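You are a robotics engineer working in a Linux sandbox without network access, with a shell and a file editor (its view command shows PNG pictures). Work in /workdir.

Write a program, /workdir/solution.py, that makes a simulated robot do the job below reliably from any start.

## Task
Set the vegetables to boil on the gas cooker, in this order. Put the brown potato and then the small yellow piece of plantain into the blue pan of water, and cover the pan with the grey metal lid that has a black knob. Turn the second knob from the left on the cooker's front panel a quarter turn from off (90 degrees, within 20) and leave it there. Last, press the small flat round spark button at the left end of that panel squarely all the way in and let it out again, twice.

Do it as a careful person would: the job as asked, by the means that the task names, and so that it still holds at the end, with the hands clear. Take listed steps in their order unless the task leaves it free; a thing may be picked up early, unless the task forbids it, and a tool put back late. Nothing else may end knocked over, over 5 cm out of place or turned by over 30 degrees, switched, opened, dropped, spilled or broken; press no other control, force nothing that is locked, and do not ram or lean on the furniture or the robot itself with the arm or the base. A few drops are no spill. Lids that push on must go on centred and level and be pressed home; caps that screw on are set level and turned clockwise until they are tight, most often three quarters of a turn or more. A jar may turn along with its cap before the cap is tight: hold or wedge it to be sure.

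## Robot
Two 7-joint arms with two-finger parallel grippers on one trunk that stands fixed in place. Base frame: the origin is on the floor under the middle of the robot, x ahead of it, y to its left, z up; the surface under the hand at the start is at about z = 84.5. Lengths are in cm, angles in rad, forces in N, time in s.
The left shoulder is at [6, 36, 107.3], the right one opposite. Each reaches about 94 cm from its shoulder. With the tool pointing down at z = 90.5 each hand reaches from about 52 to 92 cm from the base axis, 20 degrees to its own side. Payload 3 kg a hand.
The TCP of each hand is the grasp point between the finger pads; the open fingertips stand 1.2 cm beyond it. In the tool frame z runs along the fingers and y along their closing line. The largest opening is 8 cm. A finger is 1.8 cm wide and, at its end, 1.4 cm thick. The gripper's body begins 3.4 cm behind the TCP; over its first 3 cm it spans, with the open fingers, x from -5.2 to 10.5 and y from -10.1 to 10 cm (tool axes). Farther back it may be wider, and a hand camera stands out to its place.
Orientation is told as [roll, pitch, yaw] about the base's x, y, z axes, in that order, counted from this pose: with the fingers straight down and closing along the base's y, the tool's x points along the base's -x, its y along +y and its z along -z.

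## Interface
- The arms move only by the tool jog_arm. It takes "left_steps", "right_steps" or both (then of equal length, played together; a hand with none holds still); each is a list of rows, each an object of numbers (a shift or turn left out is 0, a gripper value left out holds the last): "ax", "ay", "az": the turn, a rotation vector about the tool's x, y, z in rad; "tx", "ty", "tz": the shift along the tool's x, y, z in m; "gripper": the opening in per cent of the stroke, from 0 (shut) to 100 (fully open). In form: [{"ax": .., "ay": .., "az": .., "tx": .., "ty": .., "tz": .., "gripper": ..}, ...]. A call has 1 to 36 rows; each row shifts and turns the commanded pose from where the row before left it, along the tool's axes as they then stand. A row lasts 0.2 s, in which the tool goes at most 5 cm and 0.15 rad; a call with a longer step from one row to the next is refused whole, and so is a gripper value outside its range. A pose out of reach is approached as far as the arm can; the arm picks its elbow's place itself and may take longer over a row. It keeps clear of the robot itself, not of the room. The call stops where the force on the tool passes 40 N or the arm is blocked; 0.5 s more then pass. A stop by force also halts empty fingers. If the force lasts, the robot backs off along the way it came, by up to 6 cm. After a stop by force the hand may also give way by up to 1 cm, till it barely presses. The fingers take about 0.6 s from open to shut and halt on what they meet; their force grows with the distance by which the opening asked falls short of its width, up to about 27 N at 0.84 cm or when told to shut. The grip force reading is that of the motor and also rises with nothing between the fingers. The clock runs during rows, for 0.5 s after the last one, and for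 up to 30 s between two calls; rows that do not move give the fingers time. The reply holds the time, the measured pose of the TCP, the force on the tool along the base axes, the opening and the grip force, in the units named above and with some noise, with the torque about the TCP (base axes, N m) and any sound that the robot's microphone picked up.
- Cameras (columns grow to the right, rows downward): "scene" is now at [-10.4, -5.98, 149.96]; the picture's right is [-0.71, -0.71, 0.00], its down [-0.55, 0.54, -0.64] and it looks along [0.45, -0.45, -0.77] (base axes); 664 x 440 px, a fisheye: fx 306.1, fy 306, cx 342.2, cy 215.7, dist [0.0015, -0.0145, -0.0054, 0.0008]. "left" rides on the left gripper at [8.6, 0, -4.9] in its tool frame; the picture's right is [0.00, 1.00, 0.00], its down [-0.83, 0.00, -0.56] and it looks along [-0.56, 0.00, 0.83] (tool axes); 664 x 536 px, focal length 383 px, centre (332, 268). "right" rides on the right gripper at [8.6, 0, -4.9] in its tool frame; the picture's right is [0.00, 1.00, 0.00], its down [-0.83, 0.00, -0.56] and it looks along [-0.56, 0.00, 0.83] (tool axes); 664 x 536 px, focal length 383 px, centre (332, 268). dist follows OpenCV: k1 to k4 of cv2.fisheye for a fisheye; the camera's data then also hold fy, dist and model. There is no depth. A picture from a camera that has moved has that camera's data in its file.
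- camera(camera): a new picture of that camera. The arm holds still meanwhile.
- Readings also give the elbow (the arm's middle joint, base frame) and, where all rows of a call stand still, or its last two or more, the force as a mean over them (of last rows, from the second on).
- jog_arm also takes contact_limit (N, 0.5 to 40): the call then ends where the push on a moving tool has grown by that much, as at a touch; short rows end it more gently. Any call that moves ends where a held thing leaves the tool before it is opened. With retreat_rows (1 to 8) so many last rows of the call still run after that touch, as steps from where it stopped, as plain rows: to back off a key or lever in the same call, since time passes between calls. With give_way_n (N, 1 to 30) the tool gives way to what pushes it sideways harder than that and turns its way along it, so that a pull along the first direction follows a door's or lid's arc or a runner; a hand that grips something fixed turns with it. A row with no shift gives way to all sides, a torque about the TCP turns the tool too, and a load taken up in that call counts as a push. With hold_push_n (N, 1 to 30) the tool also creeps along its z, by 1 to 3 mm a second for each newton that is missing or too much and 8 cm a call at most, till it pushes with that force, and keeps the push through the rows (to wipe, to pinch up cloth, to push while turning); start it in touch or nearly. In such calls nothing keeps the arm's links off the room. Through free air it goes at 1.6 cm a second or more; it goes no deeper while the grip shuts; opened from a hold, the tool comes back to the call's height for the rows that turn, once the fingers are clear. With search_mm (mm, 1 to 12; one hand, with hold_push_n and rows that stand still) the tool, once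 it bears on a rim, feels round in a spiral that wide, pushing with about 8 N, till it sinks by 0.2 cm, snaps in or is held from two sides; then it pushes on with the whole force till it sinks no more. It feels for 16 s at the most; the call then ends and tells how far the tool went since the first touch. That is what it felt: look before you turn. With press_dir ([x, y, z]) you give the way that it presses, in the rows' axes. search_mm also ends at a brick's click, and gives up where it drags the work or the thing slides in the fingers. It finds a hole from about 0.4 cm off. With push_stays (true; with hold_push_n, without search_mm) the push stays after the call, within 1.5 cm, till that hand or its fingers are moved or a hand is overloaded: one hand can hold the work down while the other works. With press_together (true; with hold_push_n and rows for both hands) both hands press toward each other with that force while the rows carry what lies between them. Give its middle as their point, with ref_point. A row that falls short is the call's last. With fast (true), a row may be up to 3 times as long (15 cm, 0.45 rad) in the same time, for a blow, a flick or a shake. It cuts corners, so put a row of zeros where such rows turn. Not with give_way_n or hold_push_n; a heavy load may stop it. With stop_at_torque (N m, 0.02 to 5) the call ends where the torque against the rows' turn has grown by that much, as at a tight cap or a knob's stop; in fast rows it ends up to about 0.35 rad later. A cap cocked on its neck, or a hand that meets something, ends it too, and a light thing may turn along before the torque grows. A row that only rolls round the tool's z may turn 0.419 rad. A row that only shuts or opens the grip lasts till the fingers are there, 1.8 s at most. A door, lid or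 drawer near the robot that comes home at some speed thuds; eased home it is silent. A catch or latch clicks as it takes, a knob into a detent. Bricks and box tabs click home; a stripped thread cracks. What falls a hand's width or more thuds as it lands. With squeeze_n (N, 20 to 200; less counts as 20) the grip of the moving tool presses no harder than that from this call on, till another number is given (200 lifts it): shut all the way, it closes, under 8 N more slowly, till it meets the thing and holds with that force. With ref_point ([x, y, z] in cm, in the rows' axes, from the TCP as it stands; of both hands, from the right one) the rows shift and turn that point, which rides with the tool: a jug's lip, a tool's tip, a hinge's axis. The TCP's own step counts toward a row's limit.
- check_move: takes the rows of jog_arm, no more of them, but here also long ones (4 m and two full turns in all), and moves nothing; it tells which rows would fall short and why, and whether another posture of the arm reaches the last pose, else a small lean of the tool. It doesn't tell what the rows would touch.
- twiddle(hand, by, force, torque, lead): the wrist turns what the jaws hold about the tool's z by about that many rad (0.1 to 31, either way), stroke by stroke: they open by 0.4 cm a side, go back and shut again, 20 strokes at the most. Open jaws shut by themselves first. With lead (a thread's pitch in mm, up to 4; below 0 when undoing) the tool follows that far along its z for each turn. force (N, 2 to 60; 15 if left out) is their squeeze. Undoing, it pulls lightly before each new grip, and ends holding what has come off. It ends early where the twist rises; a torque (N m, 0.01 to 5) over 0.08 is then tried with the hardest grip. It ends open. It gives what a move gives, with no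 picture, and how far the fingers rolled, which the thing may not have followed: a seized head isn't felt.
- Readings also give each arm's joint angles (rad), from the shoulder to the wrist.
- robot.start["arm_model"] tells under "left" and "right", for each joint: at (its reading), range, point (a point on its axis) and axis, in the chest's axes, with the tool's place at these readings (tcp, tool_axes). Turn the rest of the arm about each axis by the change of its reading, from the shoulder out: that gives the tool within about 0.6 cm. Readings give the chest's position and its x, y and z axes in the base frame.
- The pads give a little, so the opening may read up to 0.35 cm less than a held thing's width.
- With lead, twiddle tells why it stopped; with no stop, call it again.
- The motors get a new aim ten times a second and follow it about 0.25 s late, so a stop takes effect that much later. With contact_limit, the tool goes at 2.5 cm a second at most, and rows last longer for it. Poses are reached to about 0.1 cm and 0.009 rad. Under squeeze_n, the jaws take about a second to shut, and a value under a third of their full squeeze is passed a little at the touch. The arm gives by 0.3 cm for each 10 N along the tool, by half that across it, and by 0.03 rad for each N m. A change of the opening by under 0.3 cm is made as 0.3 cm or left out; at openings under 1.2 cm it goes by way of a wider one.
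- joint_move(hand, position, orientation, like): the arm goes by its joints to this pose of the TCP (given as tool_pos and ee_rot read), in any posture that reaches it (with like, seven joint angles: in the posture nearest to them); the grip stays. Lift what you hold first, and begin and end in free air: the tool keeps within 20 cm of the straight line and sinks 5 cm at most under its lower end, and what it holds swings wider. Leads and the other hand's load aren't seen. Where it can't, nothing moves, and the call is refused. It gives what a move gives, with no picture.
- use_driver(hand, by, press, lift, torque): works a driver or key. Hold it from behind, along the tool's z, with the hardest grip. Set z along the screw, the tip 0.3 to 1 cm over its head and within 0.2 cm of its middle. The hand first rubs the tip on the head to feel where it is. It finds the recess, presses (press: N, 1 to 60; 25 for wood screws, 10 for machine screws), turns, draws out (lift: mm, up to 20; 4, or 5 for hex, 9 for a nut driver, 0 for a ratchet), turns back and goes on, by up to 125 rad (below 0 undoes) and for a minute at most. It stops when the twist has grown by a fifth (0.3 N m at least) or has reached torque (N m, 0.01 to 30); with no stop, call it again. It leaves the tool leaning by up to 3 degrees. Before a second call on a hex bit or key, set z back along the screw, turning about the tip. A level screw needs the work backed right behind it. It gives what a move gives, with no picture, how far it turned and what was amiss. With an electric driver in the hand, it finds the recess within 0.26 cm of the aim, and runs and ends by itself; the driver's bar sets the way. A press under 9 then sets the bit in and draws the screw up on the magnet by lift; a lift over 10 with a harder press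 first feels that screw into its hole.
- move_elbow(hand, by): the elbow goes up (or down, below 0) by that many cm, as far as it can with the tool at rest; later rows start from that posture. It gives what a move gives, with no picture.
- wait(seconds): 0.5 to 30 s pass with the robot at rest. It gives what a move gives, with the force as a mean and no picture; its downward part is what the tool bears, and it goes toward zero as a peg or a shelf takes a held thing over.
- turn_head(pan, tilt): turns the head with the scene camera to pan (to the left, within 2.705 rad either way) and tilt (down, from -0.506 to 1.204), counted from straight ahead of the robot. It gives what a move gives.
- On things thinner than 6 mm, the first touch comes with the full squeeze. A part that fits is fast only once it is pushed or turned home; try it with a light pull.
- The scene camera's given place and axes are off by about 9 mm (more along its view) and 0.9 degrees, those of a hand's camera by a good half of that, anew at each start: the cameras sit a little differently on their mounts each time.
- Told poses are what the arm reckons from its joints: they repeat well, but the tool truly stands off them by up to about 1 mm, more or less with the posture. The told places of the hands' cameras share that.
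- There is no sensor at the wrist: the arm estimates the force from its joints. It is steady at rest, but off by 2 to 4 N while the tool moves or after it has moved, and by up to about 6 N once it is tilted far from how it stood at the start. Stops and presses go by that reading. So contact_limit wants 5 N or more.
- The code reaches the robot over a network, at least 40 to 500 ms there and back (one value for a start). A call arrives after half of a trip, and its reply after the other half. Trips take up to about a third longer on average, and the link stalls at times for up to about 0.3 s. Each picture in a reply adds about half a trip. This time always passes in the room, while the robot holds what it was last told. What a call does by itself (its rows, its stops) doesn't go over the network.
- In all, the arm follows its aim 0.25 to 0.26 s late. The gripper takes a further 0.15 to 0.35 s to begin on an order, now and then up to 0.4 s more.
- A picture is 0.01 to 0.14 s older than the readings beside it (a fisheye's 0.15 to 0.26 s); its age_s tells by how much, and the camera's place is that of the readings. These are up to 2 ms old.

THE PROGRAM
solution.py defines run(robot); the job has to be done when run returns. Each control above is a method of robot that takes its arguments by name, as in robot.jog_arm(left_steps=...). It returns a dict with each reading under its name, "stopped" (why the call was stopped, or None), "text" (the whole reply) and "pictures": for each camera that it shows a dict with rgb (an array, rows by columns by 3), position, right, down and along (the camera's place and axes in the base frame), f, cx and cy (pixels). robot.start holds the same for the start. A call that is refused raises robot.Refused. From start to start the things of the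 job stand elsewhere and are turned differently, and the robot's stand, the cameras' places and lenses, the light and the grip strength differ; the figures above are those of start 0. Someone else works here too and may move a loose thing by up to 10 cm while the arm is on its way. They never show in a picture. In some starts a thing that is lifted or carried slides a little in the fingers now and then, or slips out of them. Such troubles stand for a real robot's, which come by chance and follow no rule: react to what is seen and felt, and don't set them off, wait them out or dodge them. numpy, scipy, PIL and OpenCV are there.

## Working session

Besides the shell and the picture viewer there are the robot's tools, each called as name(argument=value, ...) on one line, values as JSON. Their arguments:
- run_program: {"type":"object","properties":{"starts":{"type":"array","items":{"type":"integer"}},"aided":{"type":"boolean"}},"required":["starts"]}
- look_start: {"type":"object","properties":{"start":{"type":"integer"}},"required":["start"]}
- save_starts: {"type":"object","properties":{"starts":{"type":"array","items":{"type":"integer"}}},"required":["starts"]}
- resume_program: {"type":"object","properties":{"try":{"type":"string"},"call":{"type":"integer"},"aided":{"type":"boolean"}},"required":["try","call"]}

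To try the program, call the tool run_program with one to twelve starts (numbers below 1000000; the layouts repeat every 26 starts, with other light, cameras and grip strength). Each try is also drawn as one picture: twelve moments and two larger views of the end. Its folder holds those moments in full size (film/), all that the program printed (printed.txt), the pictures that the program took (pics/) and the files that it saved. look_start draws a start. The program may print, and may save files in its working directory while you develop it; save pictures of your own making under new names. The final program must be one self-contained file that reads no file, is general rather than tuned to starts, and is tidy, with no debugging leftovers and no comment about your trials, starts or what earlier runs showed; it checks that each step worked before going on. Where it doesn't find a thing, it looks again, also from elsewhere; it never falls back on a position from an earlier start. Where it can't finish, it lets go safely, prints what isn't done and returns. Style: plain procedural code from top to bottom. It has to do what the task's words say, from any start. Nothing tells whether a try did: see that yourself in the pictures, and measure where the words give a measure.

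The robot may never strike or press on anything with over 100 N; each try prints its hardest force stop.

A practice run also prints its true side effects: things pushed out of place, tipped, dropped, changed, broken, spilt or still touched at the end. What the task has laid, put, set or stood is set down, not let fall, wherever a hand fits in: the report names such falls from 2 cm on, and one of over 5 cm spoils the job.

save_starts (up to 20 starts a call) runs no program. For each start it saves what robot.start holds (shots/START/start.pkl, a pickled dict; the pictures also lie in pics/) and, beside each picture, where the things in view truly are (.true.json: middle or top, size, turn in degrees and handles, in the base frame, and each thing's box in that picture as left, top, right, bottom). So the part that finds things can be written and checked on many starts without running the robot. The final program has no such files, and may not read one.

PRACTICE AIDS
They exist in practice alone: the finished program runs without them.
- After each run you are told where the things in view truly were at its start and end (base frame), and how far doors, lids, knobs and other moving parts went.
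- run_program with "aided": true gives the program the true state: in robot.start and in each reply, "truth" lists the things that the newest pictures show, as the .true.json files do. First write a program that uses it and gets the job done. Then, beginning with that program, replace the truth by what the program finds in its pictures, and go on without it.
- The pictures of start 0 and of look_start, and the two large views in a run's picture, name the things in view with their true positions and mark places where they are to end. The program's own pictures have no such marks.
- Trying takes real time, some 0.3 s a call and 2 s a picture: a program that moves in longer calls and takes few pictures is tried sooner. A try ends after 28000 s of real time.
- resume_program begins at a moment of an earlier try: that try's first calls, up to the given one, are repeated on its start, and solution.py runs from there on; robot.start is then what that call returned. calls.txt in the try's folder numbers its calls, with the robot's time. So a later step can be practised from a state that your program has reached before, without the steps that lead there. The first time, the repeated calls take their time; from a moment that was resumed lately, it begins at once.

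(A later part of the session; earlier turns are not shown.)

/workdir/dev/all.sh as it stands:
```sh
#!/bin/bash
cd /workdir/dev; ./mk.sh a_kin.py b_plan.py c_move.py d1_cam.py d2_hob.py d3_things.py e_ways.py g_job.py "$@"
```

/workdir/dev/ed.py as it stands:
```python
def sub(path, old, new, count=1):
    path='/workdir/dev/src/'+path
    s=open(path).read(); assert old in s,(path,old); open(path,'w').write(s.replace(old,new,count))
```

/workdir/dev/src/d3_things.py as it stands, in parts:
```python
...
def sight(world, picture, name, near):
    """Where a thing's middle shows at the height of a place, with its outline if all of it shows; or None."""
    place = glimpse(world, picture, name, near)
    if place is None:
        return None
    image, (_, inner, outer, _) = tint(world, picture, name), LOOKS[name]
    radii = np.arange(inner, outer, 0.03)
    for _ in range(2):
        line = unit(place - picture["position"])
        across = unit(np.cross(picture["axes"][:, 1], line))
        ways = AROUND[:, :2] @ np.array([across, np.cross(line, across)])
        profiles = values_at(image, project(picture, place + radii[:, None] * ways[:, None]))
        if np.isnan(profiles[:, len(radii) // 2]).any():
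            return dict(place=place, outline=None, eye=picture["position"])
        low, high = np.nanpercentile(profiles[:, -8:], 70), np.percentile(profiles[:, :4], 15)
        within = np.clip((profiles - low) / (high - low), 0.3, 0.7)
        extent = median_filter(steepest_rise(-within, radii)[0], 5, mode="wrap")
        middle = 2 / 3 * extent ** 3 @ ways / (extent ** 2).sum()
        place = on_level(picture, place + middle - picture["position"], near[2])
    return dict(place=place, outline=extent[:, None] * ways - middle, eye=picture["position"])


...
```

```bash
cd /workdir/dev; cat ed.py; cat mk.sh; cat ev.sh; cat src/z_debug.py; cat src/a_kin.py src/b_plan.py
```

```text
def sub(path, old, new, count=1):
    path='/workdir/dev/src/'+path
    s=open(path).read(); assert old in s,(path,old); open(path,'w').write(s.replace(old,new,count))
#!/bin/bash
cd /workdir/dev/src
out=/workdir/solution.py
for f in "$@"; do cat $f; echo; echo; done | cat -s > /dev/null
python - "$@" <<'P'
import sys
open('/workdir/solution.py','w').write("\n\n\n".join(open(f).read().strip("\n") for f in sys.argv[1:])+"\n")
P
python -m pyflakes $out 2>/dev/null || python -m py_compile $out
#!/bin/bash
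# unusual events of a run
for d in /workdir/runs/$1_start*; do L=$d/log.txt; echo "== $(basename $d) joint $(grep -c ' joint ' $L) pics $(grep -c ' pic ' $L) measures $(grep -c '= measure' $L) takes $(grep -c 'take>set_fingers.*w [0-9.]* 2\|close_gently \[' $L) $(tail -1 $d/printed.txt | cut -c1-80)"; grep "STOP\|REFUSED\|thud\|reach -> None\|measure.* -> None\|sight.* -> None\|read_panel -> None\|-> False\|search>" $L | grep -v "move_lid>carry>jog.*as much as was asked\| joint .*search>" | sed 's/the commanded pose is now.*//; s/stopped in //' | cut -c1-${2:-210} | head -${3:-12}; done


import pickle, sys, time, traceback
_plain_run = run
_DEBUG = {"shots": [], "log": None, "world": None, "skip": set()}
def _say(*a):
    if _DEBUG["log"] is None: _DEBUG["log"] = open("log.txt", "w")
    print(*a, file=_DEBUG["log"], flush=True)
def _stack():
    return ">".join(f.name for f in traceback.extract_stack() if f.filename.endswith("solution.py") and not f.name.startswith(("_", "<")) and f.name not in ("run", "call", "traced"))
class _Spy:
    def __init__(self, robot): self._r = robot; self.start = robot.start; self.Refused = robot.Refused; self.n = 0; self.h = "left"
    def __getattr__(self, name):
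        def call(**k):
            w = _DEBUG["world"]
            try: r = getattr(self._r, name)(**k)
            except self.Refused as e: _say("  REFUSED", name, _stack(), e, k.get("hand"), np.round(k.get("like", 0), 2).tolist(), [joints(w, h).round(2).tolist() for h in HANDS]); raise
            self.n += 1
            if name == "check_move": _say(self.n, "check", r["text"][:120].replace("\n", "|")); return r
            if name == "camera":
                c = k["camera"]; p = r["pictures"][c]
                state = {x: w.get(x) for x in ("origin", "axes", "mounts")}; state["things"] = {n: dict(t) for n, t in w["things"].items()}
                _DEBUG["shots"].append(dict(n=self.n, tag=_stack(), hand=c, pic={x: y for x, y in p.items() if x != "rgb"}, png=cv2.imencode(".png", p["rgb"])[1], truth=r.get("truth"), state=state,
                                            r={x: y for x, y in w["readings"].items() if x not in ("pictures", "truth", "text")}))
                _say(self.n, "pic", len(_DEBUG["shots"]) - 1, c, _stack())
            else:
                h = k.get("hand") or ("left" if "left_steps" in k else "right" if "right_steps" in k else self.h); self.h = h
                heard = [l for l in r["text"].split("\n") if not l.startswith(("time", "left_", "right_", "chest", "head pan", "stops so far", "stopped", "left joints allow", "right joints allow"))]
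                tcp = np.round(to_cooker(w, np.array(r[h + "_tool_pos"])), 1).tolist() if "origin" in w else r[h + "_tool_pos"]
                _say(self.n, "t%.0f" % r["time"], name[:5], h[0], _stack().split(">", 1)[-1], tcp, "w", r[h + "_gripper_width"], r[h + "_grip_force"], "F", r[h + "_contact_force"], *heard, "STOP " + r["stopped"][:110] if r["stopped"] else "")
            return r
        return call
def _trace(name):
    f = globals()[name]
    def traced(*a, **k):
        t = time.process_time(); out = f(*a, **k); w = _DEBUG["world"]
        def short(x):
            if isinstance(x, dict): return {n: short(v) for n, v in x.items() if n in ("hand", "cost", "total", "place", "closing", "score", "misfit", "firm", "potato", "plantain")}
            if isinstance(x, (list, tuple)): return [short(v) for v in x]
            if isinstance(x, np.ndarray) and x.shape == (3,) and x[2] > 50 and "origin" in w: return np.round(to_cooker(w, x), 2).tolist()
            if isinstance(x, np.ndarray): return np.round(x, 2).tolist()
            return round(float(x), 2) if isinstance(x, (float, np.floating)) else x
        _say("   =", name, *[x for x in a if isinstance(x, str)], "->", short(out), "cpu %.1f" % (time.process_time() - t)); return out
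    globals()[name] = traced
for _n in "reach measure glimpse sight still_there pan_rim pan_handle read_panel plantain_in_hand find_hob".split():
    if _n in globals(): _trace(_n)
_plain_survey = survey
def survey(world):
    _DEBUG["world"] = world; _plain_survey(world); _say("   = origin", world["origin"], np.degrees(np.arctan2(world["axes"][1, 0], world["axes"][0, 0])))
def run(robot):
    try: _plain_run(_Spy(robot))
    finally:
        start = {k: v for k, v in robot.start.items()}
        pickle.dump(dict(shots=_DEBUG["shots"], start=start), open("data.pkl", "wb"))
"""Potato and plantain into the pan, lid on, gas knob a quarter turn, spark button twice.

Lengths are in cm and angles in rad. A pose is a pair (position, axes) in the base frame.
The cooker's frame has its origin on the floor under the second knob: u runs into the
cooker, v to its left and z up.
"""
import itertools

import cv2
import numpy as np
from scipy.ndimage import gaussian_filter, gaussian_filter1d, label, median_filter
from scipy.optimize import least_squares
from scipy.spatial.distance import cdist
from scipy.spatial.transform import Rotation


# ---------------------------------------------------------------- geometry

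UP = np.array([0.0, 0.0, 1.0])
TOOL_DOWN = np.diag([-1.0, 1.0, -1.0])


def unit(v):
    return v / (np.linalg.norm(v, axis=-1, keepdims=True) + 1e-12)


def dot(a, b):
    return (a * b).sum(-1)


def turn(vector):
    return Rotation.from_rotvec(vector).as_matrix()


def turn_between(axes, goal):
    """The rotation vector that takes these axes to the goal, in the base frame."""
    return Rotation.from_matrix(goal @ np.swapaxes(axes, -1, -2)).as_rotvec()


def heading(angle):
    return np.stack([np.cos(angle), np.sin(angle), np.zeros_like(angle)], -1)


def apart(a, b):
    """Level distance between two points."""
    return np.hypot(a[0] - b[0], a[1] - b[1])


def at_height(point, z):
    return np.array([point[0], point[1], z])


def between(start, goal, step, step_turn):
    """Poses along the straight way from one pose to another, the first left out."""
    rotation = turn_between(start[1], goal[1])
    count = int(max(np.linalg.norm(goal[0] - start[0]) / step, np.linalg.norm(rotation) / step_turn)) + 1
    return [(start[0] + (goal[0] - start[0]) * i / count, turn(rotation * i / count) @ start[1])
            for i in range(1, count + 1)]


def subdivided(poses, step, step_turn):
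    return [p for start, goal in zip(poses, poses[1:]) for p in between(start, goal, step, step_turn)]


def to_base(world, points):
    return world["origin"] + np.asarray(points, float) @ world["axes"].T


def to_cooker(world, points):
    return (points - world["origin"]) @ world["axes"]


# ---------------------------------------------------------------- the arms

HANDS = ("left", "right")
OTHER = {"left": "right", "right": "left"}
MIRROR = {"right": np.array([1.0, 1.0, 1.0]), "left": np.array([1.0, -1.0, 1.0])}
SHOULDER = np.array([6.0, -36.0, 107.3])      # the right one; the left arm is its mirror image
UPPER_ARM, FOREARM, ELBOW_OFFSET, WRIST_OFFSET, HAND_LENGTH = 31.6, 38.4, 8.25, 8.8, 20.7
SENSE = np.array([1, 1, 1, -1, 1, -1, 1])
LOW = np.array([-2.862, -1.728, -2.862, 0.45, -2.862, -0.576, -3.648])
HIGH = np.array([2.862, 1.728, 2.862, 3.037, 2.862, 3.124, 2.077])
OPEN = 8.0

# Balls that cover an arm: link (7 is the tool), middle in that link's axes, radius.
BALLS = np.array([
    (0, 0, 0, -19, 6.3), (0, 0, 0, -12, 6.3), (0, 0, -3, -6, 6.3), (0, 0, -7, 0, 6.3),
    (1, 0, 0, 0, 6.3), (1, 0, 0, 7, 6.3), (1, 0, -6, 3, 6.3), (1, 0, -12, 0, 6.3), (1, 0, -18, 0, 6.3),
    (2, 0, 0, -8, 6.2), (2, 4, 3, -4, 6.0), (2, 8.25, 7, 0, 5.8),
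    (3, 0, 0, 0, 5.8), (3, 0, 0, 7, 5.8), (3, -4, 4, 3, 6.0), (3, -8.25, 9, 0, 6.2),
    (4, 0, 0, -24, 6.0), (4, 0, 3.5, -19, 5.2), (4, 0, 7, -14.5, 4.3), (4, 0, 8.5, -10, 4.1),
    (4, 0, 8.5, -5.5, 4.5), (4, 0, 8.2, 0, 5.4),
    (5, 0, 0, 0, 5.3), (5, 4.4, 0, 0, 5.3), (5, 8.8, 3.5, 0, 5.3), (5, 8.8, -2, 0, 5.0),
    (7, 0, 0, -13.5, 5.0), (7, 0, -6.3, -12.3, 3.0),
    *[(7, 0, y, z, 3.1) for y in (-7.7, -3.8, 0, 3.8, 7.7) for z in (-6.3, -8.5)],
    (7, 9.2, 0, -6.1, 2.2), (7, 5.5, 0, -8.5, 2.0), (7, -3.6, 0, -6.3, 2.4)])
LINK, RADII = BALLS[:, 0].astype(int), BALLS[:, 4]
MOVING = LINK >= 2
OWN_PAIRS = np.argwhere((LINK[:, None] <= 1) & (LINK >= 5) | (LINK[:, None] <= 3) & (LINK == 7)).T


def link_frames(hand, q):
    """Origins (n, 8, 3) and axes (n, 8, 3, 3) of the seven links and the tool."""
    angles = np.atleast_2d(q) * SENSE + [0, 0, 0, 0, 0, np.pi, np.pi / 4]
    chain = ((0, 0, 0), (0, 0, -1), (0, UPPER_ARM, 1), (ELBOW_OFFSET, 0, 1),
             (-ELBOW_OFFSET, FOREARM, -1), (0, 0, 1), (WRIST_OFFSET, 0, 1))
    x, y, z = (np.tile(axis, (len(angles), 1)) for axis in np.eye(3))
    origin = np.tile(SHOULDER, (len(angles), 1))
    origins, axes = [], []
    for (a, d, twist), angle in zip(chain, angles.T):
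        if twist:
            y, z = twist * z, -twist * y
        origin = origin + a * x + d * z
        c, s = np.cos(angle)[:, None], np.sin(angle)[:, None]
        x, y = c * x + s * y, c * y - s * x
        origins.append(origin)
        axes.append(np.stack([x, y, z], -1))
    origins.append(origin + HAND_LENGTH * z)
    axes.append(np.stack([(y - x) / np.sqrt(2), -(x + y) / np.sqrt(2) * MIRROR[hand][1], z], -1))
    return np.stack(origins, 1) * MIRROR[hand], np.stack(axes, 1) * MIRROR[hand][:, None]


def joint_margin(q):
    return np.minimum(q - LOW, HIGH - q).min(-1)


def postures(hand, pose):
    """Joint readings (n, 7) that reach a tool pose, for readings all over the last joint's range."""
    rolls = np.linspace(LOW[6], HIGH[6], 100)
    tx, ty, tz = (pose[1] * MIRROR[hand][:, None] * MIRROR[hand]).T
    x6 = -np.cos(rolls)[:, None] * tx + np.sin(rolls)[:, None] * ty
    span = pose[0] * MIRROR[hand] - HAND_LENGTH * tz - WRIST_OFFSET * x6 - SHOULDER
    upper, fore = np.hypot(UPPER_ARM, ELBOW_OFFSET), np.hypot(FOREARM, ELBOW_OFFSET)
    found = []
    with np.errstate(invalid="ignore", divide="ignore"):
        q4 = (np.arctan(ELBOW_OFFSET / UPPER_ARM) + np.arctan(ELBOW_OFFSET / FOREARM)
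              + np.arccos((dot(span, span) - upper ** 2 - fore ** 2) / (2 * upper * fore)))
        c4, s4 = np.cos(q4)[:, None], -np.sin(q4)[:, None]
        across = UPPER_ARM * s4 + ELBOW_OFFSET * (c4 - 1)
        along = UPPER_ARM * c4 - ELBOW_OFFSET * s4 + FOREARM
        a, b = dot(span, x6), -span @ tz
        for branch in (1, -1):
            wrist = np.arctan2(a, b) + branch * np.arccos(along[:, 0] / np.hypot(a, b))
            c6, s6 = np.cos(wrist)[:, None], np.sin(wrist)[:, None]
            x5, y4 = c6 * x6 + s6 * tz, s6 * x6 - c6 * tz
            x4 = (span - along * y4) / across
            q5 = np.arctan2(-dot(x5, np.cross(x4, y4)), dot(x5, x4))
            q6 = (np.pi + 2 - wrist) % (2 * np.pi) - 2
            x3, z3 = c4 * x4 - s4 * y4, s4 * x4 + c4 * y4
            for flip in (1, -1):
                q1, q2 = np.arctan2(flip * z3[:, 1], flip * z3[:, 0]), flip * np.arccos(z3[:, 2])
                x2 = np.stack([np.cos(q2) * np.cos(q1), np.cos(q2) * np.sin(q1), -np.sin(q2)], -1)
                q3 = np.arctan2(x3[:, 1] * np.cos(q1) - x3[:, 0] * np.sin(q1), dot(x3, x2))
                found.append(np.stack([q1, q2, q3, q4, q5, q6, rolls], -1))
        found = np.concatenate(found)
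        return found[(joint_margin(found) > 0.08) & (np.abs(found[:, 2]) < 1.65)]


def follow(hand, q, poses):
    """Joint readings (poses, n, 7) as arms in n postures jog through close poses, and their worst misses."""
    track, miss = [], np.zeros(len(q))
    for position, goal in poses:
        for _ in range(2):
            origins, axes = link_frames(hand, q)
            spin = axes[:, :7, :, 2] * SENSE[:, None] * MIRROR[hand][1]
            rates = np.concatenate([np.cross(spin, origins[:, 7:] - origins[:, :7]) / 100, spin], 2)
            error = np.c_[(position - origins[:, 7]) / 100, turn_between(axes[:, 7], goal)]
            normal = np.swapaxes(rates, 1, 2) @ rates + 1e-5 * np.eye(6)
            q = q + (rates @ np.linalg.solve(normal, error[..., None]))[..., 0]
        miss = np.maximum(miss, 100 * np.linalg.norm(error[:, :3], axis=1))
        track.append(q)
    return np.array(track), miss


def arm_balls(hand, q):
    """Middles (n, balls, 3) of the balls that cover an arm, and the tool's positions and axes."""
    origins, axes = link_frames(hand, q)
    local = BALLS[:, 1:4] * np.where(LINK[:, None] == 7, MIRROR[hand], 1)
    return origins[:, LINK] + np.einsum("nbij,bj->nbi", axes[:, LINK], local), origins[:, 7], axes[:, 7]


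# ---------------------------------------------------------------- the room

COUNTER_TOP, GRATE_TOP = 88.5, 87.6

# The fitted kitchen round the cooker, as boxes: from and to in u, v and z.
FURNITURE = np.array([
    (0.5, 70, -29.5, 19.5, 0, 85.5),          # cooker
    (7, 53, -29, 18, 0, GRATE_TOP),           # pan supports
    (53, 70, -29.5, 19.5, 0, 102),            # cooker's back
    (-2, 1, -27, 10.5, 78, 82.3),             # knobs
    (-5.1, 1, -28, 18, 70.8, 73.5),           # oven handle
    (-2, 70, 26.5, 250, 0, COUNTER_TOP),      # left counter
    (46, 60, 32, 47, 0, 97),                  # soap tub
    (42, 70, 58, 250, 0, 122),                # taps
    (-2, 70, 115, 250, 0, 115),               # things beyond the sink
    (-250, 0, -250, -40, 0, COUNTER_TOP),     # right counter
    (0, 70, -250, -46, 0, COUNTER_TOP),
    (-250, 70, -250, -58, 0, 122),            # things on the right counter
    (60, 90, -250, 250, 0, 250),              # wall
    (23, 70, -250, 250, 136, 250),            # wall cupboards
    (-14, 30, 105, 250, 136, 250),
    (-250, 70, -250, -42, 150, 250)], float)

# The space over the hob and the counter where the loose things may be.
WORKTOPS = np.array([(0, 55, -29, 52, 0, 96.5), (0, 15, 52, 64, 0, 96.5)])

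# The wall cupboards' open doors and their knobs, as upright slabs: both ends in u and v, half thickness,
# from and to in z.
DOORS = np.array([(27.7, -10.3, 7, 17.3, 2.5, 135.5, 250), (9, 15, 11, 17, 2.2, 138, 145),
                  (28.4, 25.5, -11, 39.6, 2.5, 135.5, 250), (-7.7, 38, -8.6, 35.5, 2.2, 138, 145),
                  (28.5, 70, -13, 74.4, 2.5, 135.5, 250), (-9.5, 74, -9.8, 71, 2.2, 138, 145)], float)

# The robot's platform, mast and head as boxes and the columns under its arms as slabs, in the base frame.
TRUNK = np.array([(-21, 16.2, -49, 49, 0, 73.3), (-21, -13, -4, 4, 74, 150), (-24, -2, -14, 14, 142, 170)], float)
COLUMNS = np.array([(back, y, front, y, radius, 74, top) for y in (-36, 36) for back, front, radius, top
                    in ((-1, 5, 10.6, 77.2), (-1, 7.4, 8.3, 82.8), (-1, 7.4, 7.3, 84.8), (6, 6, 7.6, 113))])


def box_distance(points, boxes):
    nearest = np.full(points.shape[:-1], np.inf)
    for box in boxes:
        x, y, z = (np.maximum(box[2 * i] - points[..., i], points[..., i] - box[2 * i + 1]) for i in range(3))
        outside = np.sqrt(np.maximum(x, 0) ** 2 + np.maximum(y, 0) ** 2 + np.maximum(z, 0) ** 2)
        nearest = np.minimum(nearest, outside + np.minimum(np.maximum(np.maximum(x, y), z), 0))
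    return nearest


def slab_distance(points, slabs):
    nearest = np.full(points.shape[:-1], np.inf)
    for u0, v0, u1, v1, radius, bottom, top in slabs:
        u, v, du, dv = points[..., 0] - u0, points[..., 1] - v0, u1 - u0, v1 - v0
        share = np.clip((u * du + v * dv) / (du * du + dv * dv + 1e-9), 0, 1)
        side = np.hypot(u - share * du, v - share * dv) - radius
        rise = np.maximum(bottom - points[..., 2], points[..., 2] - top)
        outside = np.hypot(np.maximum(side, 0), np.maximum(rise, 0))
        nearest = np.minimum(nearest, outside + np.minimum(np.maximum(side, rise), 0))
    return nearest


def arm_distance(points, hand, q):
    """How far points are from an arm in any of some postures."""
    balls = arm_balls(hand, q)[0]
    gaps = cdist(points.reshape(-1, 3), balls.reshape(-1, 3)) - np.tile(RADII, len(balls))
    return gaps.min(1).reshape(points.shape[:-1])


def loose_slabs(world, ignore):
    """The loose things where they were last seen, as upright slabs in the cooker's frame."""
    slabs = []
    for name, thing in world["things"].items():
        if name in ignore:
            continue
        u, v, z = to_cooker(world, thing["place"])
        for radius, top in SHAPES[name]:
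            slabs.append((u, v, u, v, radius, 0, z + top))
        if name == "pan" and "handle" in thing:
            tip = to_cooker(world, thing["place"] + HANDLE_REACH * thing["handle"])
            slabs.append((u, v, tip[0], tip[1], 1.2, z - 2.3, z - 0.3))
        elif name == "pan":
            slabs.append((u, v, u, v, HANDLE_REACH + 1.5, z - 2.3, z))
    return slabs


def missing(world):
    """The names of the loose things whose places aren't known."""
    known = (*world["things"], *world["in pan"], world["held"] and world["held"]["name"])
    return [name for name in SHAPES if name not in known]


def clearance(world, hand, q, opening=OPEN, load=0.0, ignore=()):
    """The room that an arm has in each posture. The hand's counts threefold, as its shape is well known.

    With no opening the fingers are left out. Load is the radius of a thing between them,
    which has to stay low over the worktops.
    """
    balls, position, axes = arm_balls(hand, q)
    extra = [(0, 0, 0, load)] if load else []
    if opening is not None:
        extra += [(0, side * (opening / 2 + y), z, radius) for side in (-1, 1)
                  for y, z, radius in ((0.7, 0.2, 1.1), (1.3, -2.0, 1.4))]
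    extra = np.array(extra).reshape(-1, 4)
    points = np.concatenate([balls[:, MOVING], position[:, None] + extra[:, :3] @ np.swapaxes(axes, 1, 2)], 1)
    radii = np.r_[RADII[MOVING], extra[:, 3]]
    weights = np.r_[np.where(LINK[MOVING] == 7, 3, 1), np.full(len(extra), 3)]
    local = to_cooker(world, points)
    boxes = np.vstack([FURNITURE, WORKTOPS]) if missing(world) else FURNITURE
    room = np.minimum(box_distance(local, boxes), slab_distance(local, loose_slabs(world, ignore)))
    fixed = np.minimum.reduce([slab_distance(local, DOORS), box_distance(points, TRUNK),
                               slab_distance(points, COLUMNS)])
    if "other arm" not in ignore:
        fixed = np.minimum(fixed, arm_distance(points, OTHER[hand], joints(world, OTHER[hand])) - 1)
    first, second = OWN_PAIRS
    own = np.linalg.norm(balls[:, first] - balls[:, second], axis=-1) - RADII[first] - RADII[second]
    least = np.minimum(np.minimum((room - radii) * weights, fixed - radii).min(1), own.min(1))
    if load:
        u, _, z = to_cooker(world, position).T
        least = np.minimum(least, np.minimum(u + 4, 112 - z))
    return least


# ---------------------------------------------------------------- planning

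def strain(room, margin):
    """The cost of passing near obstacles and joint limits; infinite where too near."""
    cost = 0.25 * np.maximum(5 - room, 0) ** 2 + 40 * np.maximum(0.35 - margin, 0) ** 2
    return np.where((room > 0.8) & (margin > 0.08), cost, np.inf)


def track_strain(world, hand, q, poses, **fit):
    """For arms that stand in the first pose in n postures: the cost of jogging through the others."""
    track, miss = follow(hand, q, poses[:1] + subdivided(poses, 2.0, 0.12))
    jump = np.abs(np.diff(track, axis=0)).max((0, 2), initial=0)
    margin = joint_margin(track).min(0)
    cost = np.full(len(q), np.inf)
    good = (miss < 1.5) & (jump < 0.45) & (margin > 0.08)
    if good.any():
        room = clearance(world, hand, track[:, good].reshape(-1, 7), **fit).reshape(len(track), -1).min(0)
        cost[good] = strain(room, margin[good])
    return cost + 10 * np.maximum(jump - 0.2, 0) + 30 * np.maximum(miss - 0.5, 0)


def best_posture(world, hand, poses, **fit):
    """The cost of the best posture in the first pose from which the others can be jogged, and that posture."""
    choices = [postures(hand, pose) for pose in (poses[-1], poses[len(poses) // 2], poses[0])]
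    if min(map(len, choices)) == 0:
        return np.inf, None
    for q in choices:
        cost = strain(clearance(world, hand, q, **fit), joint_margin(q))
        if np.isinf(cost).all():
            return np.inf, None
    q = q[np.isfinite(cost)]
    q = q[::len(q) // 24 + 1]
    cost = track_strain(world, hand, q, poses, **fit) + 0.4 * np.linalg.norm(q - joints(world, hand), axis=1)
    return cost.min(), q[cost.argmin()]


def ranked_ways(world, ways, **fit):
    """The workable ones of some ways, best first. A way has a hand, poses and a cost; it gains a posture."""
    found = []
    for way in sorted(ways, key=lambda way: way["cost"]):
        if found and (way["cost"] + 1.0 > found[0]["total"] or len(found) >= 20):
            break
        cost, q = best_posture(world, way["hand"], way["poses"], **fit)
        if np.isfinite(cost):
            found = sorted(found + [dict(way, total=way["cost"] + cost, q=q)], key=lambda way: way["total"])
    return found


def route(world, hand, goal, **fit):
    """Postures that lead to the goal by free straight joint moves, if any. Random trees grow from both ends."""
    ends, random = np.array([joints(world, hand), goal]), world["random"]
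    end_room = clearance(world, hand, ends, **fit)

    def free(starts, goals, wanted):
        q = np.linspace(starts, goals, int(np.abs(starts - goals).sum(-1).max() / 0.07) + 2)
        needed = np.minimum(wanted, (end_room - 0.4 + 2.5 * wanted * cdist(q.reshape(-1, 7), ends)).min(1))
        return (clearance(world, hand, q.reshape(-1, 7), **fit) > needed).reshape(len(q), -1).all(0)

    trees, paths = [end[None] for end in ends], [[[end]] for end in ends]
    for age in np.linspace(0, 1, 120):
        wanted, distances = min(4.0, 4.6 - 3 * age), cdist(trees[0][-20:], trees[1][-1500:])
        first, second = np.arange(-len(distances), 0), distances.argmin(1) - distances.shape[1]
        nearest = np.argsort(distances.min(1))[:2]
        for pair in nearest[free(trees[0][first[nearest]], trees[1][second[nearest]], wanted)][:1]:
            ahead, path = np.array(paths[0][first[pair]] + paths[1][second[pair]][::-1]), []
            while len(ahead) > 1:
                ahead = ahead[np.flatnonzero(np.r_[True, free(ahead[0], ahead[1:], wanted)])[1:].max(initial=1):]
                path.append(ahead[0])
            return path
        for side, tree in enumerate(trees):
            aims = ends[0] + random.uniform(size=(20, 1)) * (goal - ends[0]) + (0.4 + age) * random.normal(size=(20, 7))
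            aims[:6] = trees[1 - side][random.integers(len(trees[1 - side]), size=6)]
            parents = cdist(aims, tree).argmin(1)
            tips = np.clip(tree[parents] + 0.35 * unit(aims - tree[parents]), LOW + 0.15, HIGH - 0.15)
            grown = free(tree[parents], tips, wanted)
            trees[side] = np.vstack([tree, tips[grown]])
            paths[side] += [paths[side][parent] + [tip] for parent, tip in zip(parents[grown], tips[grown])]
    return []
```

```bash
cd /workdir/dev; cat src/c_move.py src/d1_cam.py src/d2_hob.py src/e_ways.py
```

```text
# ---------------------------------------------------------------- moving

def note(world, reply):
    world["readings"] = reply
    return reply


def joints(world, hand):
    return np.array(world["readings"][hand + "_joint angles"])


def tool_pose(world, hand):
    axes = Rotation.from_euler("xyz", world["readings"][hand + "_ee_rot"]).as_matrix() @ TOOL_DOWN
    return np.array(world["readings"][hand + "_tool_pos"]), axes


def finger_gap(world, hand):
    return world["readings"][hand + "_gripper_width"]


def shifted(pose, shift):
    return pose[0] + shift, pose[1]


def backed(pose, distance):
    return shifted(pose, -distance * pose[1][:, 2])


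def rows_through(world, hand, poses, step, step_turn):
    path = [tool_pose(world, hand)]
    path += subdivided(path + list(poses), step, step_turn)
    return [dict(zip(("tx", "ty", "tz", "ax", "ay", "az"),
                     np.r_[(b[0] - a[0]) @ a[1] / 100, turn_between(a[1], b[1]) @ a[1]].tolist()))
            for a, b in zip(path, path[1:])]


def jog(world, hand, poses, step=3.0, step_turn=0.12, **options):
    """Takes the tool through poses in straight lines; tells why it was stopped, or None."""
    rows = rows_through(world, hand, poses, step, step_turn)
    for first in range(0, len(rows), 36):
        reply = note(world, world["robot"].jog_arm(**{hand + "_steps": rows[first:first + 36]}, **options))
        if reply["stopped"]:
            return reply["stopped"]
    return "fell short" if np.linalg.norm(tool_pose(world, hand)[0] - poses[-1][0]) > 0.7 else None


def set_fingers(world, hand, opening, gently=False):
    rows = [{"gripper": float(np.clip(100 * opening / OPEN, 0, 100))}]
    note(world, world["robot"].jog_arm(**{hand + "_steps": rows}, squeeze_n=20 if gently else 200))
    return finger_gap(world, hand)


def travel(world, hand, goal, **fit):
    """Takes an arm to a posture by short joint moves; tells whether it arrived."""
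    path = route(world, hand, goal, **fit)
    for start, end in zip([joints(world, hand), *path], path):
        for q in np.linspace(start, end, int(np.abs(end - start).max() / 0.7) + 2)[1:]:
            origins, axes = link_frames(hand, q)
            orientation = Rotation.from_matrix(axes[0, 7] @ TOOL_DOWN).as_euler("xyz")
            try:
                reply = world["robot"].joint_move(hand=hand, position=origins[0, 7].tolist(),
                                                  orientation=orientation.tolist(), like=q.tolist())
            except world["robot"].Refused:
                return False
            if note(world, reply)["stopped"]:
                return False
    return bool(path)


def can_jog(world, hand, poses, **fit):
    """The cost of jogging through poses from where the arm stands."""
    return track_strain(world, hand, joints(world, hand)[None], [tool_pose(world, hand)] + list(poses), **fit)[0]


def park(world, hand, coming):
    """Folds an arm away from the work, the furniture and the postures that the other arm is to come to."""
    q = np.array([(swing, lean, 0, fold, 0, wrist, -0.8) for swing in np.linspace(-2.4, 1.2, 19)
                  for lean, fold, wrist in ((-0.5, 2.6, 1.3), (-0.9, 2.7, 1.4), (-0.9, 2.7, 0.8))])
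    q = np.vstack([joints(world, hand), q])
    balls = arm_balls(hand, q)[0]
    gap = (arm_distance(balls, OTHER[hand], coming) - RADII).min(1)
    if hand in world["parked"] and gap[0] > min(6, gap.max() - 0.5):
        return
    away = box_distance(to_cooker(world, balls[:, MOVING]), np.array([(-30, 50, -30, 50, 0, 130)])) - RADII[MOVING]
    cost = 0.6 * np.linalg.norm(q - q[0], axis=1) - 0.9 * np.minimum(away, 12).mean(1) + np.maximum(8 - gap, 0) ** 2
    cost += strain(clearance(world, hand, q) - 2, joint_margin(q))
    for best in np.argsort(cost)[:min(4, np.isfinite(cost).sum())]:
        if best == 0 or travel(world, hand, q[best]):
            world["parked"].add(hand)
            return


def reach(world, ways, **fit):
    """Brings a hand to the first pose of the best way, able to jog through the rest; gives that way, or None."""
    ways = [dict(way, cost=way["cost"] + (way["hand"] in world["parked"])) for way in ways]
    alone = dict(fit, ignore=(*fit.get("ignore", ()), "other arm"))
    passing = dict(fit, ignore=(), opening=OPEN if fit.get("opening") is None else fit["opening"])
    for way in ranked_ways(world, ways, **alone)[:4]:
        hand, poses = way["hand"], way["poses"]
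        park(world, OTHER[hand], follow(hand, way["q"][None], poses[:1] + subdivided(poses, 4.0, 0.2))[0][:, 0])
        cost, q = best_posture(world, hand, poses, **fit)
        if np.isinf(cost):
            continue
        world["parked"].discard(hand)
        if max(can_jog(world, hand, poses, **fit), can_jog(world, hand, poses[:1], **passing)) < cost + 1.0:
            arrived = not jog(world, hand, poses[:1], step=2.0 if world["held"] else 4.0)
        else:
            arrived = travel(world, hand, q, **passing)
        if arrived and np.isfinite(can_jog(world, hand, poses, **fit)):
            return way
        if world["held"] and not holds(world):
            break
    return None


def reach_checked(world, ways, **fit):
    """Reaches the best way that the robot's own check lets pass, or else the best of all."""
    untried = ways
    for _ in range(5):
        way = reach(world, untried, **fit)
        if not way:
            break
        rows = rows_through(world, way["hand"], way["poses"][1:], 3.0, 0.1)
        if "fall short" not in world["robot"].check_move(**{way["hand"] + "_steps": rows[:36]})["text"]:
            return way
        untried = [other for other in untried if other["poses"] is not way["poses"]]
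    return reach(world, ways, **fit)
# ---------------------------------------------------------------- the hands' cameras

CAMERA_PLACE = np.array([8.6, 0.0, -4.9])     # in the tool's frame, as are its right, down and along
CAMERA_AXES = np.array([(0.0, 1.0, 0.0), (-0.8269, 0.0, -0.5623), (-0.5623, 0.0, 0.8269)]).T
MOUNT_PLAY = np.array([0.3, 0.3, 0.6, 0.006, 0.006, 0.006])

# Edges of an open finger's black tip, from end to end in the tool's frame, and the points taken on each. The first
# shows against the room, and so counts least; the others show against the white finger.
FINGER_EDGES = np.array([((0.79, 4.35, 1.075), (0.79, 4.9, 1.075)), ((0.88, 4.98, 0.65), (0.88, 4.98, -0.55)),
                         ((0.65, 4.78, -0.62), (-0.55, 4.78, -0.62))])
EDGE_POINTS = (6, 40, 40)


def remounted(picture, position, axes, mount):
    """The picture as taken from a camera pose that is shifted and turned a little in its own axes."""
    return dict(picture, position=position + axes @ mount[:3], axes=axes @ turn(mount[3:]))


def project(picture, points):
    """The columns and rows at which points show; far outside the picture for points behind the camera."""
    local = (points - picture["position"]) @ picture["axes"]
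    slopes = np.where(local[..., 2:] > 1, local[..., :2] / np.maximum(local[..., 2:], 1), 50)
    return picture["f"] * slopes + [picture["cx"] - 0.5, picture["cy"] - 0.5]


def sight_lines(picture, pixels):
    slopes = (pixels - np.array([picture["cx"] - 0.5, picture["cy"] - 0.5])) / picture["f"]
    return np.concatenate([slopes, np.ones_like(slopes[..., :1])], -1) @ picture["axes"].T


def on_level(picture, lines, z):
    """Where lines of sight meet a height; very far off for those that don't go down."""
    return picture["position"] + lines * (z - picture["position"][2]) / np.minimum(lines[..., 2:], -1e-3)


def level_grid(middle, half, step):
    """A square table of points round a middle, with x along its rows and y along its columns."""
    offsets = np.arange(-half, half + step / 2, step)
    return middle + np.stack([*np.meshgrid(offsets, offsets), np.zeros((len(offsets),) * 2)], -1)


def values_at(image, pixels):
    """An image's values at a table of columns and rows, with NaN outside it."""
    return cv2.remap(image, pixels.astype(np.float32), None, cv2.INTER_LINEAR, borderValue=(np.nan,) * 4)


def steepest_rise(profiles, offsets):
    """For each row of values: the offset at which it rises most steeply, and that slope."""
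    slopes = gaussian_filter1d(np.nan_to_num(np.gradient(profiles, offsets, axis=1)), 2, axis=1)
    return offsets[slopes.argmax(1)], slopes.max(1)


def camera_mount(picture):
    """How a hand's camera is shifted and turned on its mount, from the open fingers in its picture."""
    grey = gaussian_filter(picture["rgb"].mean(2, dtype=np.float32), 0.7)
    edges = [np.linspace(*edge * [1, side, 1], count)[::side]
             for side in (-1, 1) for edge, count in zip(FINGER_EDGES, EDGE_POINTS)]
    points, ahead = np.vstack(edges), np.vstack([np.gradient(edge, axis=0) for edge in edges])

    def outline(mount, shifts=0.0):
        view = remounted(picture, CAMERA_PLACE, CAMERA_AXES, mount)
        pixels = project(view, points - shifts)
        return pixels, unit(project(view, points - shifts + ahead) - pixels)[..., ::-1] * [1, -1]

    shifts = np.array(list(itertools.product(*[np.arange(-1.2, 1.21, 0.1)] * 2, np.arange(-2.4, 2.41, 0.2))))
    pixels, normals = outline(np.zeros(6), (shifts @ CAMERA_AXES.T)[:, None])
    contrast = values_at(grey, pixels + 4 * normals) - values_at(grey, pixels - 4 * normals)
    mount = np.r_[shifts[np.nan_to_num(np.clip(contrast, -50, 80), nan=30).mean(1).argmax()], 0, 0, 0]
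    for span in (8, 3):
        pixels, normals = outline(mount)
        offsets = np.arange(-span, span + 0.1, 0.2)
        found, slope = steepest_rise(values_at(grey, pixels[:, None] + offsets[:, None] * normals[:, None]), offsets)
        seen = pixels + found[:, None] * normals
        mount = least_squares(lambda x: np.r_[dot(seen - outline(x)[0], normals)[slope > 10] / 0.4, x / MOUNT_PLAY],
                              mount, loss="soft_l1", x_scale=MOUNT_PLAY).x
    return mount


def develop(picture, mount, opening=OPEN):
    """Adds the camera's true pose to a picture, and its red, green and blue on a scale of ratios of light."""
    smooth = cv2.GaussianBlur(picture["rgb"].astype(np.float32), (0, 0), 0.8)
    tones = np.log((smooth + 6) / (280 - smooth))
    tips = np.array([(0.8, side * opening / 2, 1.3) for side in (-1, 1)])
    (left, top), (right, _) = project(remounted(picture, CAMERA_PLACE, CAMERA_AXES, mount), tips).astype(int)
    tones[top:, :left] = tones[top:, right:] = np.nan
    axes = np.stack([picture["right"], picture["down"], picture["along"]], 1)
    return remounted(dict(picture, tones=tones), np.array(picture["position"]), axes, mount)


def snap(world, hand):
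    picture, mounts = world["robot"].camera(camera=hand)["pictures"][hand], world["mounts"][hand]
    if finger_gap(world, hand) > OPEN - 0.05 and len(mounts) < 7:
        mounts.append(camera_mount(picture))
    return develop(picture, np.median(mounts, axis=0), finger_gap(world, hand))
# ---------------------------------------------------------------- seeing the cooker

HOB = np.array([29.85, -5.3, 87.35])          # the middle of the pan supports
KNOB, BUTTON = np.array([0.0, 0.0, 79.8]), np.array([0.4, 15.3, 79.7])
PANEL_IN, PANEL_UP, PANEL_LEFT = np.array([(0.976, 0.0, -0.22), (0.22, 0.0, 0.976), (0.0, 1.0, 0.0)])
KNOB_STEP, KNOB_TOP, MARK_RADIUS = 8.0, 1.75, 1.21


def support_bars():
    """The black bars of the pan supports, as pairs of level points from the hob's middle."""
    bars = []
    for burner in itertools.product((-11.45, 11.45), (-11.75, 11.75)):
        for u, v in itertools.product((-1, 0, 1), repeat=2):
            rim = np.array([u * (10.8 if u * burner[0] > 0 else 11.45), v * 10.9])
            if u and v:
                bars += [(burner + rim, burner + rim * share) for share in ((0.37, 0.37), (0, 1), (1, 0))]
            elif u or v:
                bars.append((burner + rim, burner + rim * 0.21))
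    return np.array(bars)


def match_hob(picture, middle, half, step, yaws):
    """The best match of the pan supports round a place, facing the robot: its score, middle and yaw."""
    grid = level_grid(at_height(middle, HOB[2]), half + 33, step)
    light = values_at(picture["tones"].mean(2), project(picture, grid))
    disc = cv2.getStructuringElement(cv2.MORPH_ELLIPSE, (int(0.8 / step) * 2 + 1,) * 2)
    ridges = np.minimum(cv2.morphologyEx(np.nan_to_num(light), cv2.MORPH_BLACKHAT, disc), 0.6) * np.isfinite(light)
    size, matches = round(33 / step), []
    places = grid[size:-size, size:-size]
    for yaw in yaws:
        pattern = np.zeros((2 * size + 1,) * 2, np.uint8)
        bars = (support_bars() @ turn(yaw * UP)[:2, :2].T / step + size) * 16
        cv2.polylines(pattern, np.round(bars).astype(np.int32), False, 255, 1, cv2.LINE_AA, shift=4)
        pattern = gaussian_filter(pattern / np.float32(255), 0.3 / step)
        pattern -= gaussian_filter(pattern, 1.0 / step)
        scores = cv2.matchTemplate(ridges, pattern / np.maximum(pattern, 0).sum(), cv2.TM_CCORR)
        scores *= unit(places[..., :2]) @ heading(yaw)[:2] > 0.6
        matches.append((scores.max(), places.reshape(-1, 3)[scores.argmax()], yaw))
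    return max(matches, key=lambda match: match[0])


def find_hob(picture):
    """How well a picture shows the hob, with the origin and the axes that it gives to the cooker's frame."""
    _, middle, yaw = match_hob(picture, picture["position"], 85, 0.4, np.radians(np.arange(-90, 90, 2)))
    score, middle, yaw = match_hob(picture, middle, 1.5, 0.1, yaw + np.radians(np.arange(-2, 2, 0.25)))
    return score, middle - turn(yaw * UP) @ HOB, turn(yaw * UP)


def red_mark(world, picture, top):
    """The column and row of the red mark near the middle of a knob's top, or None."""
    pixels = project(picture, to_base(world, top + level_grid(0, 3.2, 0.04)[..., :2] @ [PANEL_LEFT, PANEL_UP]))
    red, green, blue = np.moveaxis(values_at(np.log(picture["rgb"] + np.float32(40)), pixels), -1, 0)
    redness = cv2.morphologyEx(np.nan_to_num(red - np.maximum(green, blue)), cv2.MORPH_TOPHAT, np.ones((13, 13)))
    redness = gaussian_filter(redness, 1.5)
    patches = label(redness > redness.max() / 2)[0]
    mark = patches == patches.flat[redness.argmax()]
    return pixels[mark].mean(0) if redness.max() > 0.13 and 60 < mark.sum() < 280 else None


def read_panel(world, picture):
    """Sets the cooker's frame right by the first and third knobs; gives the second one's angle, or None."""
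    tops = KNOB - KNOB_TOP * PANEL_IN + KNOB_STEP * np.outer((1, -1, 0), PANEL_LEFT)
    marks = [red_mark(world, picture, top) for top in tops]
    if any(mark is None for mark in marks):
        return None

    def frame(x):
        return dict(origin=to_base(world, x[:3]), axes=world["axes"] @ turn(x[3] * UP))

    def misfits(x):
        pointers = np.array([PANEL_UP, PANEL_UP, np.cos(x[4]) * PANEL_UP - np.sin(x[4]) * PANEL_LEFT])
        return np.r_[(project(picture, to_base(frame(x), tops + MARK_RADIUS * pointers)) - marks).ravel(), 4 * x[2]]

    fit = least_squares(misfits, [0, 0, 0, 0, np.pi / 3])
    if np.abs(fit.fun).max() > 4:
        return None
    world.update(frame(fit.x * [1, 1, 0, 1, 1]))
    return fit.x[4]
# ---------------------------------------------------------------- ways to take and place things

# Radius and height over the thing's place of the upright cylinders that cover it.
SHAPES = {"potato": ((3.7, 2.9),), "plantain": ((1.9, 1.5),), "pan": ((7.1, 0.0),), "lid": ((8.3, -2.0), (1.6, 0.6))}
HANDLE_REACH, LID_RADIUS = 20.0, 8.3
APPROACH_GAP = {"potato": 8.0, "plantain": 6.0, "lid": 5.5}


def hand_axes(closing, pitch=0.0, roll=0.0):
    """Fingers down and closing along a heading, then leant about that line and across it."""
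    return turn(UP * (closing - np.pi / 2)) @ TOOL_DOWN @ turn([0, pitch, 0]) @ turn([roll, 0, 0])


def bearing(hand, point):
    offset = point - SHOULDER * MIRROR[hand]
    return np.arctan2(offset[1], offset[0])


def leanings(hand, point, closing, pitches):
    """Tool axes that close along a heading and lean back toward the hand's shoulder, with their pitch."""
    side = np.sign(heading(bearing(hand, point)) @ hand_axes(closing)[:, 0])
    return [(hand_axes(closing, side * pitch), pitch) for pitch in np.radians(pitches)]


def viewing_pose(eye, target, down):
    """The tool pose that has its camera at the eye, aimed at the target, with the picture's down toward `down`."""
    along = unit(target - eye)
    right = unit(np.cross(down, along))
    axes = np.stack([right, np.cross(along, right), along], 1) @ CAMERA_AXES.T
    return eye - axes @ CAMERA_PLACE, axes


def top_views(target, hands, spread=6.0):
    """Ways to see a place from three sides above it or, with no spread, just once."""
    ways = []
    for hand in hands:
        outward = bearing(hand, target)
        for height, back in itertools.product((19, 16), (0, 4, 8, 12)):
            for angle in outward + np.radians(range(0, 360, 45)):
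                eye = target + height * UP - back * heading(outward)
                poses = [viewing_pose(eye + shift, target + 0.6 * shift - heading(angle), -heading(angle))
                         for shift in spread * heading(angle + np.radians([60, -60, 180]))]
                ways.append(dict(hand=hand, poses=poses if spread else poses[:1], cost=0.5 * (back + 19 - height)))
    return ways


def panel_views(world, target, hands):
    ways = []
    for hand in hands:
        for rise in np.radians([35, 45, 55]):
            for side in np.radians([0, -20, 20]):
                eye = target + 21 * world["axes"] @ (np.sin(rise) * UP - np.cos(rise) * heading(side))
                for down in (UP, -UP):
                    ways.append(dict(hand=hand, poses=[viewing_pose(eye, target, down)], cost=3 * rise + 3 * abs(side)))
    return ways


def vegetable_grips(world, name, hands):
    thing, ways = world["things"][name], []
    for hand in hands:
        outward = bearing(hand, thing["place"])
        spare, shorts = (0.0, (0.0, 0.7, 1.3, 1.8, 2.2)) if name == "potato" else (0.95, (0.0,))
        if thing.get("closing") is not None:
            turns = np.radians([0, -15, 15, -30, 30, -45, 45, -65, 65, 90])
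            closings = [(thing["closing"] + t + flip, abs(t)) for t in turns for flip in (0, np.pi)]
        else:
            closings = [(outward + t, 0.0) for t in np.radians(range(0, 360, 30))]
        for closing, askew in closings:
            for axes, pitch in leanings(hand, thing["place"], closing, (0, 10, 20, 30, 38, 44, 50, 56, 62)):
                for short in shorts:
                    grip = backed((thing["place"], axes), spare + short)
                    lifted = shifted(grip, 6 * UP - 4 * np.sin(pitch) * heading(outward))
                    ways.append(dict(hand=hand, poses=[backed(grip, 9), grip, lifted], firm=not short and askew < 0.3,
                                     cost=7 * askew ** 2 + 4 * pitch ** 2 + 2 * pitch + 6 * short))
    return ways


def nearer_spots(world, hand, place):
    """Level shifts from a place to spots on the counter nearer to a hand's shoulder, with their costs."""
    shifts = []
    for u, v in itertools.product(range(8, 36, 3), (34, 37, 40)):
        shift = to_base(world, (u, v, place[2])) - place
        gain = -shift @ heading(bearing(hand, place))
        crowding = sum(max(10 - apart(place + shift, thing["place"]), 0) for thing in world["things"].values())
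        if gain > 3:
            shifts.append((shift, crowding + 0.2 * np.linalg.norm(shift) - 0.5 * min(gain, 14)))
    return shifts


def pan_drops(world, name, hands, hang=0.0):
    """Ways to lower a vegetable into the pan, off its middle, till the hand is just over the rim.

    Hang is how far beyond the grasp point the vegetable's middle is.
    """
    rim, ways = world["things"]["pan"]["place"], []
    for hand in hands:
        for closing in np.radians(range(0, 360, 20)):
            for side in (-1, 1):
                spot = rim + side * (2.0 if name == "potato" else 3.0) * heading(closing + np.pi / 2)
                crowding = sum(3 * max(5.0 - apart(spot, place), 0) for place in world["in pan"].values())
                for axes, pitch in leanings(hand, spot, closing, (0, 6, 12, 18, 24)):
                    low = (spot - (3.2 * np.cos(pitch) - 2.9 * np.sin(pitch)) * UP, axes)
                    over = (spot + (6.5 + hang) * UP, axes)
                    ways.append(dict(hand=hand, poses=[over, low], cost=14 * pitch + crowding))
    return ways


def lid_slides(world):
    """Level shifts that bring the lid out from under the pan's handle, shortest first."""
    knob, pan = world["things"]["lid"]["place"], world["things"]["pan"]
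    rim = pan["place"]
    tip = rim + HANDLE_REACH * pan.get("handle", 0)
    slides = np.array([np.zeros(3)] + [length * heading(angle) for length in (2, 3.5, 5, 6.5)
                                       for angle in np.radians(range(0, 360, 15))])
    body, handle = [(*rim[:2], *rim[:2], 7.1, 0, 200)], [(*rim[:2], *tip[:2], 1.3, 0, 200)]
    free = slab_distance(knob + slides, body + handle) > LID_RADIUS + 1.0
    away = slab_distance(knob + slides / 2, body) > min(LID_RADIUS + 1.0, slab_distance(knob, body))
    fitting = slides[free & (away | ~slides.any(1))]
    return fitting if len(fitting) and knob[2] < PAN_RIM else slides[:1]


def lid_ways(world, name):
    knob, rim, ways = world["things"][name]["place"], world["things"]["pan"]["place"], []
    for hand in HANDS:
        outward = heading(bearing(hand, knob))
        slide = min(lid_slides(world), key=lambda slide: np.linalg.norm(slide) + 1.5 * slide @ outward)
        for closing, short in itertools.product(np.radians(np.arange(0, 360, 7.5)), (0.3, 0.7)):
            for axes, pitch in leanings(hand, knob, closing, (0, 8, 14, 19, 24, 29, 35, 42)):
                grip = (knob + short * UP, axes)
                free = shifted(grip, 1.2 * UP + slide)
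                high, over = ((at_height(place, PAN_RIM + 6.2 + short), axes) for place in (free[0], rim))
                poses = [backed(grip, 8), grip, shifted(grip, 1.2 * UP), free, high, over,
                         shifted(over, -3.5 * UP), backed(over, 1.0)]
                ways.append(dict(hand=hand, poses=poses, cost=8 * pitch ** 2 + 3 * pitch + 6 * (short - 0.3)))
    return ways


def panel_axes(world, roll, pitch=0.0, swing=0.0):
    """Fingers into the panel and closing level, rolled clockwise, then leant about and across the closing line."""
    inward, left = world["axes"] @ PANEL_IN, world["axes"][:, 1]
    square = np.stack([np.cross(left, inward), left, inward], 1)
    return square @ turn([0, 0, roll]) @ turn([0, pitch, 0]) @ turn([swing, 0, 0])


def panel_leans(world):
    """Small turns that raise a hand at the panel or swing it sideways, with their angles."""
    inward, left = world["axes"] @ PANEL_IN, world["axes"][:, 1]
    return [(np.eye(3), 0.0)] + [(turn(lean * turn(inward * side) @ left), lean)
                                 for lean in np.radians([6, 11, 16, 21, 25]) for side in np.radians(range(-90, 91, 30))]


def knob_ways(world, now, by):
    inward, ways = world["axes"] @ PANEL_IN, []
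    for hand in HANDS:
        for lean, angle in panel_leans(world):
            middle = to_base(world, KNOB) - (1.6 + 1.6 * angle) * inward
            for flip in (0, np.pi):
                arc = [(middle, lean @ panel_axes(world, now + flip + share * by)) for share in (0, 0.5, 1)]
                before, after = (shifted(backed(pose, 2.4), 12 * (inward @ pose[1][:, 0]) * pose[1][:, 0])
                                 for pose in (arc[0], arc[-1]))
                ways.append(dict(hand=hand, poses=[before, *arc, after], cost=25 * angle ** 2 + 4 * angle))
    return ways


def button_ways(world):
    inward, ways = world["axes"] @ PANEL_IN, []
    for hand in HANDS:
        for roll in np.radians(range(0, 360, 20)):
            for pitch in np.radians([0, -10, 10, -20, 20, -30, 30]):
                axes = panel_axes(world, roll, pitch)
                touch = (to_base(world, BUTTON) - 1.2 * axes[:, 2], axes)
                poses = [shifted(touch, depth * inward) for depth in (-3, -0.6, 0.4)]
                ways.append(dict(hand=hand, poses=poses, cost=30 * pitch ** 2 + 6 * abs(pitch)))
    return ways
```

```bash
cd /workdir/dev; python - <<'P'
from ed import sub
sub('d3_things.py', """        within = np.clip((profiles - low) / (high - low), 0.3, 0.7)
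""", """        within = np.minimum.accumulate(np.clip((profiles - low) / (high - low), 0.3, 0.7), axis=1)
""")
P
./all.sh z_debug.py; awk 'length>120{print FILENAME": "FNR}' src/[a-eg]*.py
```

```text
(no output)
```

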